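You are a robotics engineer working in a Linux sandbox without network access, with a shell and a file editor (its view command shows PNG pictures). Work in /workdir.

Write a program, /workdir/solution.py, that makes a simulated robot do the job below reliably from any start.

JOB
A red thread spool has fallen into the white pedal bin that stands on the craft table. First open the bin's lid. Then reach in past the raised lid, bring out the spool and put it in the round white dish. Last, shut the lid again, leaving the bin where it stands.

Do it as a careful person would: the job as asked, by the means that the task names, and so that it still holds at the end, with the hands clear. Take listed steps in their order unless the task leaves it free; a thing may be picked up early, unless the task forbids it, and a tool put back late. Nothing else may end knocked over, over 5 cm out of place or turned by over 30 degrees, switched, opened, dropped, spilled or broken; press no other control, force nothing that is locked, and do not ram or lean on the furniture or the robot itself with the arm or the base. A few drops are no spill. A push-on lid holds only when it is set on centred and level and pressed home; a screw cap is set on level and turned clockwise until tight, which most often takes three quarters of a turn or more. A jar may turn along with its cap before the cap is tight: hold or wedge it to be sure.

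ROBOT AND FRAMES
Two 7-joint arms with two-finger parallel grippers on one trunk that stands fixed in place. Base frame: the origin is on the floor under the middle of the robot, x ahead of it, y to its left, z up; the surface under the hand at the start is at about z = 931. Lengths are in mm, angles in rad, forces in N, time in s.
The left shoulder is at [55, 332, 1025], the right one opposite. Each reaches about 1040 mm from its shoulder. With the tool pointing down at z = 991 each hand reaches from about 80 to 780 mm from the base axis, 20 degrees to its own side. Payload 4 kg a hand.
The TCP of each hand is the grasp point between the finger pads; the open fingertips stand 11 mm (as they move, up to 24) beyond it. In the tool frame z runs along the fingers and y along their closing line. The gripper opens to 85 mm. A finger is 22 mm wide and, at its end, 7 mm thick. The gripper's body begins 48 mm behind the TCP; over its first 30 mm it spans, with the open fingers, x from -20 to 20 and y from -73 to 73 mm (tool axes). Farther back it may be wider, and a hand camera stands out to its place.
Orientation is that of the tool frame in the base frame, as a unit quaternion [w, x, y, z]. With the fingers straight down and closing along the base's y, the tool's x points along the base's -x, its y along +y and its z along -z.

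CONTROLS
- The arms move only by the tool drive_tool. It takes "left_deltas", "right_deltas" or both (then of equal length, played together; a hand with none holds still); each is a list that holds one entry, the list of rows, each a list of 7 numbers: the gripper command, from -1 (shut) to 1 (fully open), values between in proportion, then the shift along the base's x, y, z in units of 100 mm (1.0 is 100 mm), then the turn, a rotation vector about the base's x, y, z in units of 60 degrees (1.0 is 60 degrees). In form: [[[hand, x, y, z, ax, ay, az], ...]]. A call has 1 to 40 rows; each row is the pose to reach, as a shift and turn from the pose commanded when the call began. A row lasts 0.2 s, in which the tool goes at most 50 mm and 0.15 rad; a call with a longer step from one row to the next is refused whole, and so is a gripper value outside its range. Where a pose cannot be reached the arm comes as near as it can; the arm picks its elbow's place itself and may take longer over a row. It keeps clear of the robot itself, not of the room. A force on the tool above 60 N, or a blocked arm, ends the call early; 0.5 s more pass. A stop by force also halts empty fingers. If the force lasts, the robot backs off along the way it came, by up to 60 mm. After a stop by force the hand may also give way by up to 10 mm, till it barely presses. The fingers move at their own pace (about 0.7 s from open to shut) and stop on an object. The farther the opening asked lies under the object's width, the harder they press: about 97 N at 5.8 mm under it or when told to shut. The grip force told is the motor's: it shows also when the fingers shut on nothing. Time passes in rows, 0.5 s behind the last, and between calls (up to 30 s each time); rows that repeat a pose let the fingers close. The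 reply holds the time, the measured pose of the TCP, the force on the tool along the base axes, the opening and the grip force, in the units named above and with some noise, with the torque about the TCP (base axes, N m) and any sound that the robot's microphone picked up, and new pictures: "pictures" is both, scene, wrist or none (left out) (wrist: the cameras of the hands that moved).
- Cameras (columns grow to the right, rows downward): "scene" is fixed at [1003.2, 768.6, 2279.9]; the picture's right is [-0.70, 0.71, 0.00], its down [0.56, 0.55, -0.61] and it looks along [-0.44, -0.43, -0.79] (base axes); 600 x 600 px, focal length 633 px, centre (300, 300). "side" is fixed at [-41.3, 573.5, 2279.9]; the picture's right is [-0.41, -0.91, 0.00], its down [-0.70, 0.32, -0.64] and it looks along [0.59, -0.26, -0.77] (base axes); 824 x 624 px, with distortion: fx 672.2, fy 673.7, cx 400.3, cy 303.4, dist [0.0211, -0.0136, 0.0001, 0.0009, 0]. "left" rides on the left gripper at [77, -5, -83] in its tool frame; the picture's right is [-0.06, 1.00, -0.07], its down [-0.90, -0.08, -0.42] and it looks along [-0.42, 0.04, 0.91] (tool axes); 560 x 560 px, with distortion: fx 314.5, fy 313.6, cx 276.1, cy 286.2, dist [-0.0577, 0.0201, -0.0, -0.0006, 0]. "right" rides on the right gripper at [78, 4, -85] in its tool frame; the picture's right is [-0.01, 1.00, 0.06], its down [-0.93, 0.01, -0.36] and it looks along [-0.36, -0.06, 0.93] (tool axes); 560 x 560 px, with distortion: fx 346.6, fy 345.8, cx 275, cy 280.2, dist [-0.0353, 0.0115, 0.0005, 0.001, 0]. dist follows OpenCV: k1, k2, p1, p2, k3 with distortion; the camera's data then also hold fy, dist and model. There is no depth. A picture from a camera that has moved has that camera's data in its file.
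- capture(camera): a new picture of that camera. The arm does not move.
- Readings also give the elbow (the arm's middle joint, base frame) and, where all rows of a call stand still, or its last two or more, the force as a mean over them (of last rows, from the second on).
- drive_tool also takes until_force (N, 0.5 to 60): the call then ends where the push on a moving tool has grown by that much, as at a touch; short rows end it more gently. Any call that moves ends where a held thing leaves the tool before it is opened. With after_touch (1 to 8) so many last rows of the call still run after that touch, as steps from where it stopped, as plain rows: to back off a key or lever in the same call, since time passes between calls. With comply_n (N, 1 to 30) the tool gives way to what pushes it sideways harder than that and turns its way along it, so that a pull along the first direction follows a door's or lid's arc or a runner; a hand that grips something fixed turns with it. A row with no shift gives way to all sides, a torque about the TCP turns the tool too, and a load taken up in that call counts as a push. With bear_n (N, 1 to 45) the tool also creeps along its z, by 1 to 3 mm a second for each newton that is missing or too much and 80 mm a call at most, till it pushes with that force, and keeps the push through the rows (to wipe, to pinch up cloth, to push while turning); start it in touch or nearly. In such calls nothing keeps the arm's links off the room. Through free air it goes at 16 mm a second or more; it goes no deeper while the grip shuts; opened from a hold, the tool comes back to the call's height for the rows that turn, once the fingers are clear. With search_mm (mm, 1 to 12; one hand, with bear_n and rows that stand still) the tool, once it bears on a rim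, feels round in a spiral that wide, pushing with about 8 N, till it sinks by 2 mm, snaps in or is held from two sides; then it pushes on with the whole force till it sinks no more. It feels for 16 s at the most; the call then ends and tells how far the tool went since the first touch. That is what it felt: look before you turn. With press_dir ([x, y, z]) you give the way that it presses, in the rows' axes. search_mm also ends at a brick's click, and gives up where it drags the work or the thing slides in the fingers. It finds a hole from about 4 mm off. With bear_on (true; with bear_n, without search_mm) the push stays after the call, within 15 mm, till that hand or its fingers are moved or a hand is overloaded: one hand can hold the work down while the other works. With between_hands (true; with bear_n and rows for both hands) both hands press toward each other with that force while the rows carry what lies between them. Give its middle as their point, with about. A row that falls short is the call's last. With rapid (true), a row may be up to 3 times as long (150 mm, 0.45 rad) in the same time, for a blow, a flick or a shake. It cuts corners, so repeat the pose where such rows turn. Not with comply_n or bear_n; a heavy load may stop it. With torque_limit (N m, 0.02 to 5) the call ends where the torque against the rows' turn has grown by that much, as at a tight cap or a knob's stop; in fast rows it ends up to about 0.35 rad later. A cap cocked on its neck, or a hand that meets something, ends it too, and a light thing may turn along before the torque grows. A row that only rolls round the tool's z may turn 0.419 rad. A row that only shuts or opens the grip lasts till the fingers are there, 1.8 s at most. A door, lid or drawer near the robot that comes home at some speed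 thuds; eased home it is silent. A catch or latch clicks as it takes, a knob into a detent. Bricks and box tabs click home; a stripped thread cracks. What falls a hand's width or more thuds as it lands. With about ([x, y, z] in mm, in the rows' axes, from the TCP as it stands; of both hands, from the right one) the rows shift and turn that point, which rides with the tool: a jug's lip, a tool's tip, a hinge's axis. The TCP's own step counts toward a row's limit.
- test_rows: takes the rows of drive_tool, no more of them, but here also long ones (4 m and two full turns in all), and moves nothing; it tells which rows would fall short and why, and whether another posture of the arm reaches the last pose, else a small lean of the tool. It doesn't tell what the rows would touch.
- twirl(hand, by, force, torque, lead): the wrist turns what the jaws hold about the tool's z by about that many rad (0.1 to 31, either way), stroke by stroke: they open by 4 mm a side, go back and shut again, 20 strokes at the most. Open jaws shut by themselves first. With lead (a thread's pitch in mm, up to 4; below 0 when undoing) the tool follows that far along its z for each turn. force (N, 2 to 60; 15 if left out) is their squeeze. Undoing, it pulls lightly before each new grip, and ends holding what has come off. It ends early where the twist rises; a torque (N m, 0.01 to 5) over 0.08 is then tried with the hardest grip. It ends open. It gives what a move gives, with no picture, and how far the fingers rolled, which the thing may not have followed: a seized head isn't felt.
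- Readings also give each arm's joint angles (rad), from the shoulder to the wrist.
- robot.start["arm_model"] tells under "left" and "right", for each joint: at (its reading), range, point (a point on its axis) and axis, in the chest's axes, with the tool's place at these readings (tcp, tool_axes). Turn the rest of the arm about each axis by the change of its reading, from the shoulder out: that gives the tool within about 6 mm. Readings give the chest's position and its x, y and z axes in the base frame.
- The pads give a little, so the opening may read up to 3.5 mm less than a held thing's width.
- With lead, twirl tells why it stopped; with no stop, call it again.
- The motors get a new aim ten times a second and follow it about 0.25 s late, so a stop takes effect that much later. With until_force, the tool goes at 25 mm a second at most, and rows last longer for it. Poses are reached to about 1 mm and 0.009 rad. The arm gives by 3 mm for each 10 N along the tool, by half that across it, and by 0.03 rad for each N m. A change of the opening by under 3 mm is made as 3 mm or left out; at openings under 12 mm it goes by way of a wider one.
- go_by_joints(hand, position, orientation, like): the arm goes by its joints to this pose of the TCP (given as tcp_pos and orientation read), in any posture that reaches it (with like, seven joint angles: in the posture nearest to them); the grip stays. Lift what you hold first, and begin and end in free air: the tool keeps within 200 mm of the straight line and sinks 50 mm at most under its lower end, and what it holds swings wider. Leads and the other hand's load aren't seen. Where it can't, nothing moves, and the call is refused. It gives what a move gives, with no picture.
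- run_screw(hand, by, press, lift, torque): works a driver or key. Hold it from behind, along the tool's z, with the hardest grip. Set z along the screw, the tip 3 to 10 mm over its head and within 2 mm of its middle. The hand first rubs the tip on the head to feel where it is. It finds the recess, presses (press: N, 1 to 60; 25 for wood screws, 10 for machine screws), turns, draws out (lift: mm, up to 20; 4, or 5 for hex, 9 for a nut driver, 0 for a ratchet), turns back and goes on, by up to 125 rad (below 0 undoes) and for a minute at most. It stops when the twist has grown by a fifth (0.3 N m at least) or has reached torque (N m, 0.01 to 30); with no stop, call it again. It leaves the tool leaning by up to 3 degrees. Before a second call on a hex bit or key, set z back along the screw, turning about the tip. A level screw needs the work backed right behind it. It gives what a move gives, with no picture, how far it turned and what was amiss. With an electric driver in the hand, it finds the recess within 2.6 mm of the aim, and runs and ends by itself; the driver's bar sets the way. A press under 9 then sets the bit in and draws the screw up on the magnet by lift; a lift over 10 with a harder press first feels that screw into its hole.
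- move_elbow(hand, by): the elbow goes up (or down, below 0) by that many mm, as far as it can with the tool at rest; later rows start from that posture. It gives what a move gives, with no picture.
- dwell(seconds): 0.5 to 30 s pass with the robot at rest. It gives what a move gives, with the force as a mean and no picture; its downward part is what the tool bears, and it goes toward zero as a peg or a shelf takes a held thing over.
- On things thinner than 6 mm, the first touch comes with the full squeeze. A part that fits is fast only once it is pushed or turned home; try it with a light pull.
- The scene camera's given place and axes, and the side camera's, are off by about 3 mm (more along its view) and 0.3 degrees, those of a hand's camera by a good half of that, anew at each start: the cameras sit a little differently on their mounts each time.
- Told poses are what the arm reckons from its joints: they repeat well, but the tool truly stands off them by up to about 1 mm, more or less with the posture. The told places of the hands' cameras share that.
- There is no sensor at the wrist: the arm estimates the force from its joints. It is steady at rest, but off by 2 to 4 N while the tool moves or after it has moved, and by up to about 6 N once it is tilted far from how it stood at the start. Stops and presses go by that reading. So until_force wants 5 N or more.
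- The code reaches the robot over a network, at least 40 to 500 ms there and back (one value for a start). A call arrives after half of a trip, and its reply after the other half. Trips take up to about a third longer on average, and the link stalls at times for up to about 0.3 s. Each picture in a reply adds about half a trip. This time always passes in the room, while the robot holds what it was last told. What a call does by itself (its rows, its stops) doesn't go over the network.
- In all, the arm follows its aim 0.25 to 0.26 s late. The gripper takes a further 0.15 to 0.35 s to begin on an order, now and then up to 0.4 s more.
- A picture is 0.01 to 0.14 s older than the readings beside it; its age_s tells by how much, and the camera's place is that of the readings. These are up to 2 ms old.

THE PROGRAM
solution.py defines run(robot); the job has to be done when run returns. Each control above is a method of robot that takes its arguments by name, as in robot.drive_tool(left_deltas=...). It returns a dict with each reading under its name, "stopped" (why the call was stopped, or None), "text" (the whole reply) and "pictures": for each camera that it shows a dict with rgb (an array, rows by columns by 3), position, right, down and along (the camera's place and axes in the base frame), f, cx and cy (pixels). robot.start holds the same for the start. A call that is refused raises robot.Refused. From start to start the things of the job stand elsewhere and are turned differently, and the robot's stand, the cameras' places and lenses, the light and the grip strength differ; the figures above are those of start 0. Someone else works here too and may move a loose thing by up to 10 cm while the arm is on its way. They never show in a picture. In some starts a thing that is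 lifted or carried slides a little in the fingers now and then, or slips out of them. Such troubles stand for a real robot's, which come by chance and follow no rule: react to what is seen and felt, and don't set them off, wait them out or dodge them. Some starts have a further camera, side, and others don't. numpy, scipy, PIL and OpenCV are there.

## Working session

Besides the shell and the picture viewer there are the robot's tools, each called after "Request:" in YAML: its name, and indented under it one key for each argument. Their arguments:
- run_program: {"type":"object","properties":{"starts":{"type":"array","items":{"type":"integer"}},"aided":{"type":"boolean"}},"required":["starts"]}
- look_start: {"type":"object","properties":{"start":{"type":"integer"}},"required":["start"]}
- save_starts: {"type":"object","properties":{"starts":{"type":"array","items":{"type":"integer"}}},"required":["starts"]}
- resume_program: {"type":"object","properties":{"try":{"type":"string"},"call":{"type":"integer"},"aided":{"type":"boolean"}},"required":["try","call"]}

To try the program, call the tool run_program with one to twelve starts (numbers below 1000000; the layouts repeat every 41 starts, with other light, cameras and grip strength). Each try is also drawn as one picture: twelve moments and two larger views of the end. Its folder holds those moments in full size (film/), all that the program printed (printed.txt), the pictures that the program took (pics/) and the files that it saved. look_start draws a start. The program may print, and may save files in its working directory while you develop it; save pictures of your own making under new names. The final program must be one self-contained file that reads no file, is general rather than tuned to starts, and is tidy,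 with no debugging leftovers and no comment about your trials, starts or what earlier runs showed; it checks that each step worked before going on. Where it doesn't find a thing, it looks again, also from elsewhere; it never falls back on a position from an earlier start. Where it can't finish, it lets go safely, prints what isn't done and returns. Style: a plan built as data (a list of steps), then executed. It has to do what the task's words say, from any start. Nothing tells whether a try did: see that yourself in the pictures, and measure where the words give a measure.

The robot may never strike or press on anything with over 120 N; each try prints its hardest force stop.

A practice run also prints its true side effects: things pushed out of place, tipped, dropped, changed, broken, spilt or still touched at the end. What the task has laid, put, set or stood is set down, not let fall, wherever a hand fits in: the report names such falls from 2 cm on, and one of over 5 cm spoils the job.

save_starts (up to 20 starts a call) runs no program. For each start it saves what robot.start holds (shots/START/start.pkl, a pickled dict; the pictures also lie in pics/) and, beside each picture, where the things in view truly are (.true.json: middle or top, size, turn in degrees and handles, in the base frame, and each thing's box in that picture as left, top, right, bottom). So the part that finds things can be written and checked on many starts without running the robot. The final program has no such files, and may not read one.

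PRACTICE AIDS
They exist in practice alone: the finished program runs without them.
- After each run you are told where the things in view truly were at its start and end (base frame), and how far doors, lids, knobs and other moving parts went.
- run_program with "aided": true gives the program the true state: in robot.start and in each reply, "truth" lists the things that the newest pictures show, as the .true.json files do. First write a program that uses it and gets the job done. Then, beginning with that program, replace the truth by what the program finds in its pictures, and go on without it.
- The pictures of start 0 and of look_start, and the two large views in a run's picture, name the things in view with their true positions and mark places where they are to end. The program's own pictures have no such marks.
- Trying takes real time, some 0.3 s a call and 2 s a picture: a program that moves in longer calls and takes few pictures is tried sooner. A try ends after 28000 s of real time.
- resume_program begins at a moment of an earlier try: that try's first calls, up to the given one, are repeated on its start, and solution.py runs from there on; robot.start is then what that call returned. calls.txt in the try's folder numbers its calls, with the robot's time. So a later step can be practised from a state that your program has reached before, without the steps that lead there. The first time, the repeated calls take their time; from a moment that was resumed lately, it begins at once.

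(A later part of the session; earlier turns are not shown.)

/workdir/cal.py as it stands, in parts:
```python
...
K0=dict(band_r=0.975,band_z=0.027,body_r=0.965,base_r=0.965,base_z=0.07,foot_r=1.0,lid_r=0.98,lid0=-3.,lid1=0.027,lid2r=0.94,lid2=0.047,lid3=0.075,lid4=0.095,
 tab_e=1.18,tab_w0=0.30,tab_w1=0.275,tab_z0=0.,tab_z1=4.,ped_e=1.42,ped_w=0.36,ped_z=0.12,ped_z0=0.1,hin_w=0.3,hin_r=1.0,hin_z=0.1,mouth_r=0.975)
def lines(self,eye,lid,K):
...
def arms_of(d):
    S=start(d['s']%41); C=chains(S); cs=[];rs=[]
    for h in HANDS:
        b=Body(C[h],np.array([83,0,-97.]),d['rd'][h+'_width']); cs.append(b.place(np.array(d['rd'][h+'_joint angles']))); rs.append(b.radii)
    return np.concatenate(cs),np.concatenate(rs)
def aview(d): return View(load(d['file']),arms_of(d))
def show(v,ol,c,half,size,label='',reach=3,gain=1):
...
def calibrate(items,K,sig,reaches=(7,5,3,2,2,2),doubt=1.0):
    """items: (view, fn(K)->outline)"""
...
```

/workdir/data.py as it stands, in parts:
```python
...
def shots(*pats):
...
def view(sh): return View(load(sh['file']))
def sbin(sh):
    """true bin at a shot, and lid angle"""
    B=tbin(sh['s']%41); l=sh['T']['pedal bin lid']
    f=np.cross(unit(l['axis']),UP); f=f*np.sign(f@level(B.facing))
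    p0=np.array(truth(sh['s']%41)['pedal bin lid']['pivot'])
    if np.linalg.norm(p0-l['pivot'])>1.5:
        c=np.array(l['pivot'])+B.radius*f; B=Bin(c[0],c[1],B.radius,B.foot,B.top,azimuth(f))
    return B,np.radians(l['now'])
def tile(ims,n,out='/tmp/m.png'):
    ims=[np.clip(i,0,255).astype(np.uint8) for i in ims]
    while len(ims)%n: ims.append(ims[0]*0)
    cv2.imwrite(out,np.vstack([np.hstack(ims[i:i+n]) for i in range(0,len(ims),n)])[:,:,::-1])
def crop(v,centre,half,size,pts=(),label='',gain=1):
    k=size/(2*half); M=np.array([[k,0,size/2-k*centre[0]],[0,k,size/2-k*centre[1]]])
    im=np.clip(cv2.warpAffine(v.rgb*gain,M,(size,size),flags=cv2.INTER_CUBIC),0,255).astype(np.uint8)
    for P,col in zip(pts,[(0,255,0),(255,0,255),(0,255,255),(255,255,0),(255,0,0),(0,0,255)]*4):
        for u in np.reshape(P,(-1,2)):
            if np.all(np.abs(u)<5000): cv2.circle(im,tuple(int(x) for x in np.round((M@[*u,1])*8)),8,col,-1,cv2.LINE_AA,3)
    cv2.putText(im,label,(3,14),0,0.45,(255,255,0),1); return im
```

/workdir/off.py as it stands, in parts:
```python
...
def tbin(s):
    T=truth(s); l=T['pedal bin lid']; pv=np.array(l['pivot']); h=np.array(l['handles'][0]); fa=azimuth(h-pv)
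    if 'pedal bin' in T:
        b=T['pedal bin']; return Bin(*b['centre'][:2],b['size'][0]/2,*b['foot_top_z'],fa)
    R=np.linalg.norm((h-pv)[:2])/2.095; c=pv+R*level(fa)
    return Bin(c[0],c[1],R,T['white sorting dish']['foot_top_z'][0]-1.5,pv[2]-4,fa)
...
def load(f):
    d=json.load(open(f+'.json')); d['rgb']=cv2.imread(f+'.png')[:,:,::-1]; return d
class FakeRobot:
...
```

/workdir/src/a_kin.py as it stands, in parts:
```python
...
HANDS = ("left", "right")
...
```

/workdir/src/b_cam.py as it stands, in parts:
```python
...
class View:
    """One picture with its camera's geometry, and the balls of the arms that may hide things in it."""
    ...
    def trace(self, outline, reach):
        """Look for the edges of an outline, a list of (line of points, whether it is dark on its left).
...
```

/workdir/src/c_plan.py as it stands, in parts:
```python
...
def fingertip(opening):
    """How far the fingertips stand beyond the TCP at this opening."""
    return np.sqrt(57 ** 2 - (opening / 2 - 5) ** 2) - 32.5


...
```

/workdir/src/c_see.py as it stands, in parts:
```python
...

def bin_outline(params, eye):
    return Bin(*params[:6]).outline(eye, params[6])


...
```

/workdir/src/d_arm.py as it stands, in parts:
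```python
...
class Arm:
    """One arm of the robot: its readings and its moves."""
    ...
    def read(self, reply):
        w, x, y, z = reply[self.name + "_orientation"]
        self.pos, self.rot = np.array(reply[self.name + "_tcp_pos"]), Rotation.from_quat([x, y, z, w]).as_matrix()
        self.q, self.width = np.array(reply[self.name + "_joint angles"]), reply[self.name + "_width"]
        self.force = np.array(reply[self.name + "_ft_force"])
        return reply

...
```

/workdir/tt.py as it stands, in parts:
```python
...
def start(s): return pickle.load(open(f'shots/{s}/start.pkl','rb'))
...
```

```bash
cd /workdir && python3 - <<'E'
c=open('src/c_see.py').read()
c=c.replace('''def bin_outline(params, eye):''','''def find_mount(view, pos, rot, opening):
    """How far a hand camera is from its told place, in its own axes, by where it shows the fingers; or None."""
    y, z = opening / 2 - 0.45, fingertip(opening)
    corners = np.array([(9.5, y + 7, z), (9.5, y, z), (-9.5, y, z), (-9.5, y, z - 32)])
    edges = [pos + (np.linspace(a, b, 10)[2:-2] * [1, side, 1])[::side] @ rot.T
             for side in (-1, 1) for a, b in zip(corners, corners[1:])]

    def outline(mount, eye):
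        return [(edge - mount @ view.axes, True) for edge in edges]

    mount = fit([view], outline, np.zeros(3), [10, 10, 10], (14, 7, 3, 2))
    clear = np.nan_to_num(view.trace(outline(mount, view.eye), 2)[2]).reshape(len(edges), -1)
    return mount if clear.mean(1).min() > 0.3 else None


def bin_outline(params, eye):''')
open('src/c_see.py','w').write(c)
c=open('cal.py').read()
c=c.replace("def aview(d): return View(load(d['file']),arms_of(d))",'''_M={}
def mount_of(run,cam):
    if (run,cam) not in _M:
        a=Arm(FakeRobot(start(0)),cam); _M[run,cam]=find_mount(View(load(f'runs/{run}/pics/000_{cam}')),a.pos,a.rot,85.15)
    return _M[run,cam]
def aview(d):
    v=View(load(d['file']),arms_of(d))
    if d['cam']!='scene' and mount_of(d['run'],d['cam']) is not None: v.eye=v.eye+mount_of(d['run'],d['cam'])@v.axes
    return v''')
open('cal.py','w').write(c)
E
cat > t2.py <<'E'
from cal import *
D=[d for d in shots('023*','024*') if d['tag'] in('bin','lid','standoff')]
for r in sorted({d['run'] for d in D}): print(r,[None if (m:=mount_of(r,h)) is None else m.round(1).tolist() for h in HANDS],end=' ')
items=[]
for d in D:
    v=aview(d); B,l=sbin(d)
    if np.linalg.norm(B.mouth-tbin(d['s']%41).mouth)<1 and d['cam']!='scene': items.append((v,lambda K,B=B,l=l,v=v: lines(B,v.eye,l,K),B))
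sig={k:(3. if k in('lid0','tab_z0','tab_z1') else 0.02) for k in K0 if not k.startswith(('hin','foot'))}
K={**K0,'band_z':0.02,'tab_z0':2,'tab_z1':5,'ped_z0':.115,'ped_z':.13,'tab_e':1.16}
K=calibrate([i[:2] for i in items],K,sig,doubt=0.6); print(K)
for name,sel in (('small',lambda B:B.height<345),('big',lambda B:B.height>=345)):
    print(name,calibrate([i[:2] for i in items if sel(i[2])],K,sig,(5,3,2,2),0.6))
E
python3 t2.py; python3 t1.py | head -3
```

```text
023_start0 [[2.4, 0.6, 1.5], [-0.0, -1.5, 0.7]] 023_start1 [None, [-0.6, 1.6, -5.3]] 023_start13 [[-1.4, -0.3, -0.5], [0.0, 1.2, 0.0]] 023_start14 [None, [-0.7, 2.8, -0.5]] 023_start18 [None, None] 023_start2 [None, [-0.6, 0.4, -1.1]] 023_start22 [None, None] 023_start24 [[-0.4, 0.8, -3.6], [-2.7, -1.8, 3.9]] 023_start26 [[4.4, 7.2, 7.3], [-0.1, -0.7, -0.8]] 023_start3 [None, [2.2, 0.5, -1.5]] 023_start5 [None, [-0.7, 0.7, -0.6]] 023_start9 [None, [-2.1, -2.7, -0.3]] 024_start16 [None, [-0.7, 0.8, 3.8]] 024_start18 [None, None] 024_start20 [None, [-0.3, 0.6, 0.7]] 024_start21 [None, [1.2, 0.8, 3.2]] 024_start23 [None, [0.9, 1.9, -2.5]] 024_start26 [[4.4, 7.2, 7.3], [-0.1, -0.7, -0.8]] 024_start54 [[1.7, 0.6, 3.7], [-1.1, 0.8, -0.9]] 024_start63 [None, [-1.3, 0.0, 2.4]] 024_start65 [[1.9, -0.5, 0.0], [-1.4, 0.4, -0.4]] 024_start8 [None, [-0.2, 2.4, 1.0]] median miss 0.27 shift rms [0.77 0.83 0.89] mean [-0.02  0.18  0.21]
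{'band_r': 0.988, 'band_z': 0.0196, 'body_r': 0.9766, 'base_r': 0.9724, 'base_z': 0.0752, 'foot_r': 1.0, 'lid_r': 0.9913, 'lid0': -1.4663, 'lid1': 0.0254, 'lid2r': 0.9091, 'lid2': 0.0548, 'lid3': 0.0758, 'lid4': 0.0855, 'tab_e': 1.1533, 'tab_w0': 0.2968, 'tab_w1': 0.2779, 'tab_z0': 2.6546, 'tab_z1': 6.0878, 'ped_e': 1.3893, 'ped_w': 0.3734, 'ped_z': 0.1233, 'ped_z0': 0.1028, 'hin_w': 0.3, 'hin_r': 1.0, 'hin_z': 0.1, 'mouth_r': 0.9767}
median miss 0.26 shift rms [0.85 0.89 1.05] mean [0.13 0.17 0.29]
small {'band_r': 0.9861, 'band_z': 0.0197, 'body_r': 0.9754, 'base_r': 0.9717, 'base_z': 0.0779, 'foot_r': 1.0, 'lid_r': 0.9912, 'lid0': -1.3743, 'lid1': 0.0258, 'lid2r': 0.8926, 'lid2': 0.0583, 'lid3': 0.0748, 'lid4': 0.0852, 'tab_e': 1.1526, 'tab_w0': 0.2964, 'tab_w1': 0.2778, 'tab_z0': 2.389, 'tab_z1': 5.9198, 'ped_e': 1.3868, 'ped_w': 0.3745, 'ped_z': 0.1257, 'ped_z0': 0.106, 'hin_w': 0.3, 'hin_r': 1.0, 'hin_z': 0.1, 'mouth_r': 0.982}
median miss 0.27 shift rms [0.7  0.75 0.73] mean [-0.1   0.19  0.14]
big {'band_r': 0.988, 'band_z': 0.0196, 'body_r': 0.977, 'base_r': 0.9724, 'base_z': 0.0736, 'foot_r': 1.0, 'lid_r': 0.9922, 'lid0': -1.2786, 'lid1': 0.0252, 'lid2r': 0.8907, 'lid2': 0.0604, 'lid3': 0.076, 'lid4': 0.0853, 'tab_e': 1.1545, 'tab_w0': 0.2968, 'tab_w1': 0.2776, 'tab_z0': 3.061, 'tab_z1': 6.4561, 'ped_e': 1.3901, 'ped_w': 0.3733, 'ped_z': 0.1216, 'ped_z0': 0.1017, 'hin_w': 0.3, 'hin_r': 1.0, 'hin_z': 0.1, 'mouth_r': 0.9751}
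pick [-0.21  0.89 -0.95  0.11 -0.06  0.07] [1.15 2.56 3.05 0.17 0.14 0.12]
obs [-0.15 -0.27  1.23  0.04 -0.05 -0.03] [0.42 1.6  1.6  0.13 0.1  0.14]
scene [-0.86 -0.49 -2.48  0.   -0.02  0.06] [1.97 1.55 3.22 0.2  0.21 0.2 ]
```

```bash
cd /workdir && cat > t2.py <<'E'
from cal import *
ims=[]
for s in ids():
    S=start(s)
    for h in HANDS:
        a=Arm(FakeRobot(S),h); v=View(S['pictures'][h]); m=find_mount(v,a.pos,a.rot,a.width)
        print(s,h[0],a.pos.round(),None if m is None else m.round(1),end=' ')
        if m is None: ims.append(crop(v,(280,280),280,300,[],f'{s}{h}'))
    print()
tile(ims,6)
E
python3 t2.py
```

```text
0 l [ 174.  655. 1129.] [2.4 0.6 1.7] 0 r [ 373. -335. 1129.] [-0.  -1.5  0.7] 
1 l [ 374.  336. 1130.] [0.5 0.2 0.3] 1 r [ 374. -336. 1129.] [-1.   1.6 -5.1] 
2 l [ 374.  336. 1129.] [2.1 1.2 2.4] 2 r [ 373. -335. 1129.] [-0.8  0.4 -1.1] 
3 l [ 374.  336. 1129.] None 3 r [ 373. -335. 1129.] [ 2.1  0.3 -1.6] 
4 l [ 374.  336. 1129.] [-0.1 -2.5  0.4] 4 r [ 374. -335. 1129.] [-2.  0. -2.] 
5 l [ 374.  335. 1129.] [-0.5 -0.7  2.7] 5 r [ 373. -335. 1129.] [-0.7  0.7 -0.4] 
6 l [ 374.  335. 1130.] None 6 r [ 373. -335. 1129.] [ 0.6  0.3 -0.2] 
7 l [ 374.  335. 1129.] None 7 r [ 374. -335. 1129.] [0.3 0.9 1.1] 
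8 l [ 374.  335. 1129.] [ 0.7 -1.2 -0.7] 8 r [ 374. -335. 1129.] [-0.2  2.4  0.9] 
9 l [ 374.  335. 1129.] [ 1.3 -1.6  0.2] 9 r [ 374. -336. 1129.] [-2.4 -2.6 -0.1] 
10 l [ 374.  336. 1129.] None 10 r [ 374. -335. 1129.] [-0.6 -0.4  2.3] 
11 l [ 374.  335. 1129.] [-0.5 -1.6  1.3] 11 r [ 373. -336. 1129.] [-2.2  2.4  1.8] 
12 l [ 374.  335. 1129.] None 12 r [ 373. -335. 1129.] [-1.5  1.6 -1.4] 
13 l [ 174.  656. 1129.] [-1.1 -0.1  0.1] 13 r [ 374. -335. 1129.] [-0.2  1.2  0.4] 
14 l [ 374.  335. 1130.] [ 2.  -1.1 -3.7] 14 r [ 374. -335. 1129.] [-0.3  2.8  0.1] 
15 l [ 374.  336. 1129.] None 15 r [ 373. -335. 1129.] [-2.  -1.5  1.6] 
16 l [ 174.  656. 1130.] None 16 r [ 374. -336. 1130.] [-1.   1.7  3.4] 
17 l [ 373.  336. 1129.] [ 0.7  0.8 -1.4] 17 r [ 374. -335. 1129.] [-0.1 -0.3  0.3] 
18 l [ 374.  335. 1130.] None 18 r [ 374. -335. 1130.] None 
19 l [ 374.  335. 1129.] None 19 r [ 374. -335. 1130.] [-0.3  0.1  0.9] 
20 l [ 174.  656. 1130.] None 20 r [ 373. -335. 1129.] [-0.4  0.6  0.4] 
21 l [ 174.  656. 1130.] None 21 r [ 373. -335. 1129.] [1.  0.8 3.6] 
22 l [ 374.  336. 1129.] [ 0.1 -0.6  1.2] 22 r [ 374. -335. 1130.] None 
23 l [ 374.  336. 1130.] [ 0.4 -3.  -1.7] 23 r [ 374. -336. 1129.] [ 0.5  2.  -2.2] 
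24 l [ 174.  656. 1129.] [-0.2  0.9 -3.2] 24 r [ 373. -336. 1129.] [-3.2 -1.8  4.4] 
25 l [ 374.  336. 1129.] None 25 r [ 374. -336. 1130.] [-1.4  1.7  0.1] 
26 l [ 164.  655. 1129.] [ 3.5 -1.3  2.3] 26 r [ 373. -336. 1130.] [-0.7 -0.6 -1.3] 
27 l [ 374.  336. 1129.] [ 1.4 -0.3  1.7] 27 r [ 373. -336. 1129.] [-1.7  0.1 -2. ] 
28 l [ 374.  336. 1129.] [ 1.9 -1.7  0.5] 28 r [ 374. -335. 1129.] [-0.2  0.6 -0.1] 
29 l [ 174.  656. 1129.] None 29 r [ 373. -336. 1129.] [-0.7  1.6 -0.6] 
```

```bash
cd /workdir && ls && wc -l src/*.py exp/*.py
```

```text
cal.py
data.py
dry.py
exp
fc.py
hand.pkl
mk.sh
mont.py
off.py
pics
runs
shots
solution.py
src
start0
t1.py
t2.py
tb.py
tt.py
xlib.py
  129 src/a_kin.py
  153 src/b_cam.py
  444 src/c_plan.py
   66 src/c_see.py
  118 src/d_arm.py
  225 src/e_job.py
   37 exp/common.py
   51 exp/e1.py
   22 exp/e2.py
   22 exp/e2b.py
   30 exp/e3.py
   46 exp/e4.py
   43 exp/e5.py
   36 exp/e6.py
   37 exp/e7.py
 1459 total
```

```bash
cd /workdir && cat src/a_kin.py src/b_cam.py
```

```text
from functools import cached_property

import cv2
import numpy as np
from scipy import ndimage, optimize
from scipy.spatial.transform import Rotation, Slerp

UP = np.array([0.0, 0.0, 1.0])
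HANDS = ("left", "right")


class Failed(Exception):
    """A step could not be done."""


# ---------------------------------------------------------------- geometry

def unit(v):
    v = np.asarray(v, float)
    return v / np.linalg.norm(v, axis=-1, keepdims=True)


def level(angle):
    """The horizontal unit vector(s) at this azimuth."""
    return np.stack([np.cos(angle), np.sin(angle), np.zeros_like(angle, dtype=float)], -1)


def azimuth(v):
    return np.arctan2(v[..., 1], v[..., 0])


def wrap(angle):
    return (angle + np.pi) % (2 * np.pi) - np.pi


def turn(axis, angle):
    """Rotation matrices about one unit axis, for an angle or an array of them."""
    k = np.array([[0, -axis[2], axis[1]], [axis[2], 0, -axis[0]], [-axis[1], axis[0], 0]])
    a = np.asarray(angle, float)[..., None, None]
    return np.eye(3) + np.sin(a) * k + (1 - np.cos(a)) * (k @ k)


def turn_between(start, end):
    """The rotation vector, in base axes, that takes one orientation to another."""
    return Rotation.from_matrix(end @ start.T).as_rotvec()


def tool_frame(along, camera_side):
    """Tool axes with the fingers pointing `along` and the hand camera toward `camera_side`."""
    z = unit(along)
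    x = unit(camera_side - z * np.sum(camera_side * z, -1, keepdims=True))
    return np.stack(np.broadcast_arrays(x, np.cross(z, x), z), -1)


def apply(rot, v):
    return np.einsum("...ij,...j->...i", rot, v)


class Chain:
    """Kinematics of one arm, referred to its upright posture with all joints at zero."""

    def __init__(self, model, chest):
        self.limits = np.array(model["range"])
        self.axes = unit(model["axis"])
        self.points = np.array(model["point"]) + chest
        self.tcp = np.array(model["tcp"]) + chest
        self.tool = Rotation.from_matrix(np.array(model["tool_axes"]).T).as_matrix()
        rot, shift = self.links(-np.array(model["at"]))
        self.axes, self.points = apply(rot, self.axes), apply(rot, self.points) + shift
        self.tcp, self.tool = rot[6] @ self.tcp + shift[6], rot[6] @ self.tool
        self.shoulder = np.append(self.points[0, :2], self.points[1, 2])
        self.upper, self.fore = np.diff(self.points[[1, 3, 5], 2])

    def links(self, q):
        """Rotation and shift of each of the seven links at joint angles q (..., 7)."""
        rot, shift, out = np.eye(3), np.zeros(3), []
        for i in range(7):
            step = turn(self.axes[i], q[..., i])
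            shift = shift + apply(rot, self.points[i] - step @ self.points[i])
            rot = rot @ step
            out.append((rot, shift))
        return np.stack([o[0] for o in out], -3), np.stack([o[1] for o in out], -2)

    def pose(self, q):
        rot, shift = self.links(q)
        return rot[..., 6, :, :] @ self.tcp + shift[..., 6, :], rot[..., 6, :, :] @ self.tool

    def solve(self, pos, rot, twist=0.0):
        """Joint angles for a tool pose, NaN out of reach. The third is `twist`: at 0 the elbow is on top."""
        whole = rot @ self.tool.T
        wrist = pos + whole @ (self.points[5] - self.tcp) - self.shoulder
        upper, fore = self.upper, self.fore
        with np.errstate(invalid="ignore"):
            elbow = np.arccos((np.sum(wrist ** 2, -1) - upper ** 2 - fore ** 2) / (2 * upper * fore))
            aside = self.points[5, 1] - self.shoulder[1] + fore * np.sin(elbow) * np.sin(twist)
            out = np.sqrt(wrist[..., 0] ** 2 + wrist[..., 1] ** 2 - aside ** 2)
        swing = wrap(azimuth(wrist) - np.arctan2(aside, out))
        lean = (np.arctan2(out, wrist[..., 2])
                - np.arctan2(fore * np.sin(elbow) * np.cos(twist), upper + fore * np.cos(elbow)))
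        forearm = turn(UP, swing) @ turn((0, 1, 0), lean) @ turn(UP, twist) @ turn((0, 1, 0), elbow)
        m = np.swapaxes(forearm, -1, -2) @ whole
        q = np.stack([swing, lean, twist + 0 * swing, elbow, np.arctan2(m[..., 1, 2], m[..., 0, 2]),
                      np.arccos(np.clip(m[..., 2, 2], -1, 1)), np.arctan2(m[..., 2, 1], -m[..., 2, 0])], -1)
        return q * np.sign(self.axes[:, 1] + self.axes[:, 2])

    def outreach(self, q):
        """About how far the wrist stands out from the shoulder's upright axis."""
        return self.upper * np.sin(q[..., 1]) + self.fore * np.sin(q[..., 1] + q[..., 3])

    def slack(self, q):
        """How far the nearest joint is from its limit (rad); negative where q is no posture."""
        return np.nan_to_num(np.minimum(q - self.limits[:, 0], self.limits[:, 1] - q).min(-1), nan=-9.0)

    def follow(self, q, pos, rot):
        """The postures in which the robot, moving its joints least, takes the tool through these poses."""
        postures = []
        for p, r in zip(np.moveaxis(pos, -2, 0), np.moveaxis(rot, -3, 0)):
            for share in (0.34, 0.5, 1.0, 1.0):
                turns, shifts = self.links(q)
                axes = apply(turns, self.axes)
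                tcp = turns[..., 6, :, :] @ self.tcp + shifts[..., 6, :]
                levers = tcp[..., None, :] - apply(turns, self.points) - shifts
                effect = np.concatenate([np.cross(axes, levers) / 1000, axes], -1)
                twist = np.cross(turns[..., 6, :, :] @ self.tool, r, axis=-2).sum(-1) / 2
                error = np.concatenate([(p - tcp) / 1000, twist], -1)[..., None]
                gram = np.swapaxes(effect, -1, -2) @ effect + 1e-5 * np.eye(6)
                q = q + share * (effect @ np.linalg.solve(gram, error))[..., 0]
            postures.append(q)
        return np.stack(postures, -2)


# ---------------------------------------------------------------- seeing

class View:
    """One picture with its camera's geometry, and the balls of the arms that may hide things in it."""

    def __init__(self, picture, arms=(np.zeros((0, 3)), np.zeros(0))):
        self.arms = arms
        self.rgb = np.asarray(picture["rgb"], np.float32)
        self.eye = np.array(picture["position"], float)
        self.axes = np.array([picture["right"], picture["down"], picture["along"]], float)
        self.focal = np.array([picture["f"], picture.get("fy", picture["f"])], float)
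        self.centre = np.array([picture["cx"], picture["cy"]], float)
        self.dist = np.array(picture.get("dist", np.zeros(5)), float)

    def project(self, points):
        """Pixels (column, row) of base-frame points; far outside for points that are not ahead."""
        p = (points - self.eye) @ self.axes.T
        depth = np.maximum(p[..., 2], 1e-3)
        x, y = p[..., 0] / depth, p[..., 1] / depth
        r2 = np.minimum(x * x + y * y, 4.0)
        k1, k2, p1, p2, k3 = self.dist
        gain = 1 + r2 * (k1 + r2 * (k2 + r2 * k3))
        uv = np.stack([x * gain + 2 * p1 * x * y + p2 * (r2 + 2 * x * x),
                       y * gain + p1 * (r2 + 2 * y * y) + 2 * p2 * x * y], -1)
        return np.where((r2 < 4.0)[..., None], uv * self.focal + self.centre, -1e4)

    def rays(self, pixels):
        matrix = np.array([[self.focal[0], 0, self.centre[0]], [0, self.focal[1], self.centre[1]], [0, 0, 1]])
        pixels = np.asarray(pixels, float)
        xy = cv2.undistortPoints(pixels.reshape(-1, 1, 2), matrix, self.dist).reshape(pixels.shape)
        return unit(xy @ self.axes[:2] + self.axes[2])

    def on_level(self, pixels, z):
        """Where the pixels' rays meet the horizontal plane at height z."""
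        rays = self.rays(pixels)
        return self.eye + rays * ((z - self.eye[2]) / rays[..., 2])[..., None]

    def shows(self, points):
        pixels = self.project(points)
        framed = np.all((pixels > 3) & (pixels < np.array(self.rgb.shape[1::-1]) - 4), -1)
        centres, radii = self.arms[0] - self.eye, self.arms[1] + 6
        sight = points - self.eye
        ahead = unit(sight) @ centres.T
        hidden = ((ahead > radii) & (ahead < np.linalg.norm(sight, axis=-1, keepdims=True))
                  & (np.sum(centres ** 2, -1) - ahead ** 2 < radii ** 2))
        return framed & ~hidden.any(-1)

    def colours(self, points):
        return sample(self.rgb, self.project(points))

    @cached_property
    def slopes(self):
        return slopes(self.rgb, 1.0)

    def trace(self, outline, reach):
        """Look for the edges of an outline, a list of (line of points, whether it is dark on its left).

        Gives for each point the nearest clear edge within `reach` pixels, the direction across the
        line, and how clear the edge is, from 0 to 1; NaN where the picture does not show the point.
        """
        points = np.concatenate([line for line, _ in outline])
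        dark = np.concatenate([np.full((len(line), 1), shade) for line, shade in outline])
        pixels = self.project(points)
        along = unit(self.project(points + 0.01 * np.concatenate([np.gradient(line, axis=0) for line, _ in outline]))
                     - pixels + 1e-9)
        across = along[:, ::-1] * [-1, 1]
        offsets = np.linspace(-reach - 1, reach + 1, 25)
        probes = pixels[:, None] + offsets[:, None] * across[:, None]
        slope = np.stack([sample(s, probes) for s in self.slopes], -1)
        rise, ripple = apply(slope, across[:, None]), np.linalg.norm(apply(slope, along[:, None]), axis=-1)
        edge = np.where(dark, rise.mean(-1) * 3 ** 0.5, np.linalg.norm(rise, axis=-1))
        peak = (edge >= ndimage.maximum_filter1d(edge, 3)) & (np.abs(offsets) <= reach)
        clear = peak * np.tanh(np.maximum(edge - 1.5 * ripple - 0.006, 0) / np.where(dark, 0.16, 0.04))
        clear *= 1 - 0.5 * (offsets / reach) ** 2
        return probes[np.arange(len(points)), clear.argmax(1)], across, np.where(self.shows(points), clear.max(1), np.nan)

    def circles(self, middle, extent, step, radii, count):
        """The likeliest level circles at the height of `middle` and within `extent` of it: (centre, radius)."""
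        xs, ys = (np.arange(-e, e, step) for e in extent)
        places = middle + np.stack(np.broadcast_arrays(xs, ys[:, None], 0.0), -1)
        gx, gy = slopes(self.colours(places), 1.3)
        edges = np.sum((gx + 1j * gy) ** 2, -1)
        edges /= np.abs(edges) + 0.03 ** 2
        scores = []
        for radius in radii / step:
            span = np.arange(-int(radius) - 4, int(radius) + 5)
            spot = span + 1j * span[:, None]
            ring = np.exp(-(np.abs(spot) - radius) ** 2 / 2)
            ring = ring / ring.sum() * np.exp(2j * np.angle(spot))
            scores.append(cv2.filter2D(edges.real, -1, ring.real) + cv2.filter2D(edges.imag, -1, ring.imag))
        score, size, found = np.max(scores, 0), radii[np.argmax(scores, 0)], []
        for _ in range(count):
            best = np.unravel_index(score.argmax(), score.shape)
            found.append((places[best], size[best]))
            score[np.linalg.norm(places - places[best], axis=-1) < 0.3 * size[best]] = -1
        return found


def sample(image, pixels):
    flat = np.asarray(pixels, np.float32).reshape(-1, pixels.shape[-2], 2)
    values = cv2.remap(image, flat, None, cv2.INTER_LINEAR, borderMode=cv2.BORDER_REPLICATE)
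    return values.reshape(pixels.shape[:-1] + image.shape[2:])


def slopes(rgb, blur):
    """How fast each colour changes along the rows and down the columns, as a share of the brightness."""
    smooth = cv2.GaussianBlur(rgb, (0, 0), blur)
    light = cv2.GaussianBlur(rgb.mean(-1), (0, 0), 4 * blur)[..., None] + 12
    return [cv2.Sobel(smooth, -1, *order, scale=1 / 8) / light for order in ((1, 0), (0, 1))]


def support(views, outline, params, reach):
    """How much of the outline, a function of the parameters and the eye, shows as edges: from 0 to 1."""
    clear = np.concatenate([view.trace(outline(params, view.eye), reach)[2] for view in views])
    return np.nansum(clear) / max(np.isfinite(clear).sum(), 0.3 * len(clear))


def best_of(views, outline, candidates, reach):
    return max(candidates, key=lambda params: support(views, outline, params, reach))


def fit(views, outline, params, spread, reaches=(7, 4, 2)):
    """Adjust the parameters, each by about its `spread`, till the outline lies on the edges in all views.

    Each camera may be a little off its told place.
    """
    free = np.flatnonzero(spread)
    moves = np.diag(np.asarray(spread, float))[free]
    middle = outline(params, views[0].eye)[0][0].mean(0)
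    doubts = np.array([[0.5 + 0.004 * np.linalg.norm(view.eye - middle)] for view in views])

    def outlines(x):
        shifts = doubts * x[len(free):].reshape(-1, 3)
        return [[(line + shift, dark) for line, dark in outline(params + x[:len(free)] @ moves, view.eye)]
                for view, shift in zip(views, shifts)]

    def misses(x):
        return np.concatenate([np.sum((view.project(np.concatenate([line for line, _ in lines])) - edge) * across, -1)
                               for view, lines, (edge, across, _) in zip(views, outlines(x), traces)])

    x = np.zeros(len(free) + 3 * len(views))
    for reach in np.repeat(reaches, 2):
        traces = [view.trace(lines, reach) for view, lines in zip(views, outlines(x))]
        clear = np.nan_to_num(np.concatenate([trace[2] for trace in traces]))
        miss, step = misses(x), np.zeros(len(x))
        effect = np.column_stack([(misses(x + 1e-4 * e) - miss) / 1e-4 for e in np.eye(len(x))])
        for scale in (1.0, 0.6, 0.4, 0.3):
            weighted = effect.T * clear / (1 + ((miss + effect @ step) / (scale * reach)) ** 2) ** 2
            step = -np.linalg.solve(weighted @ effect + 2 * np.eye(len(x)), weighted @ miss + 2 * x)
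        x += step
    return params + x[:len(free)] @ moves
```

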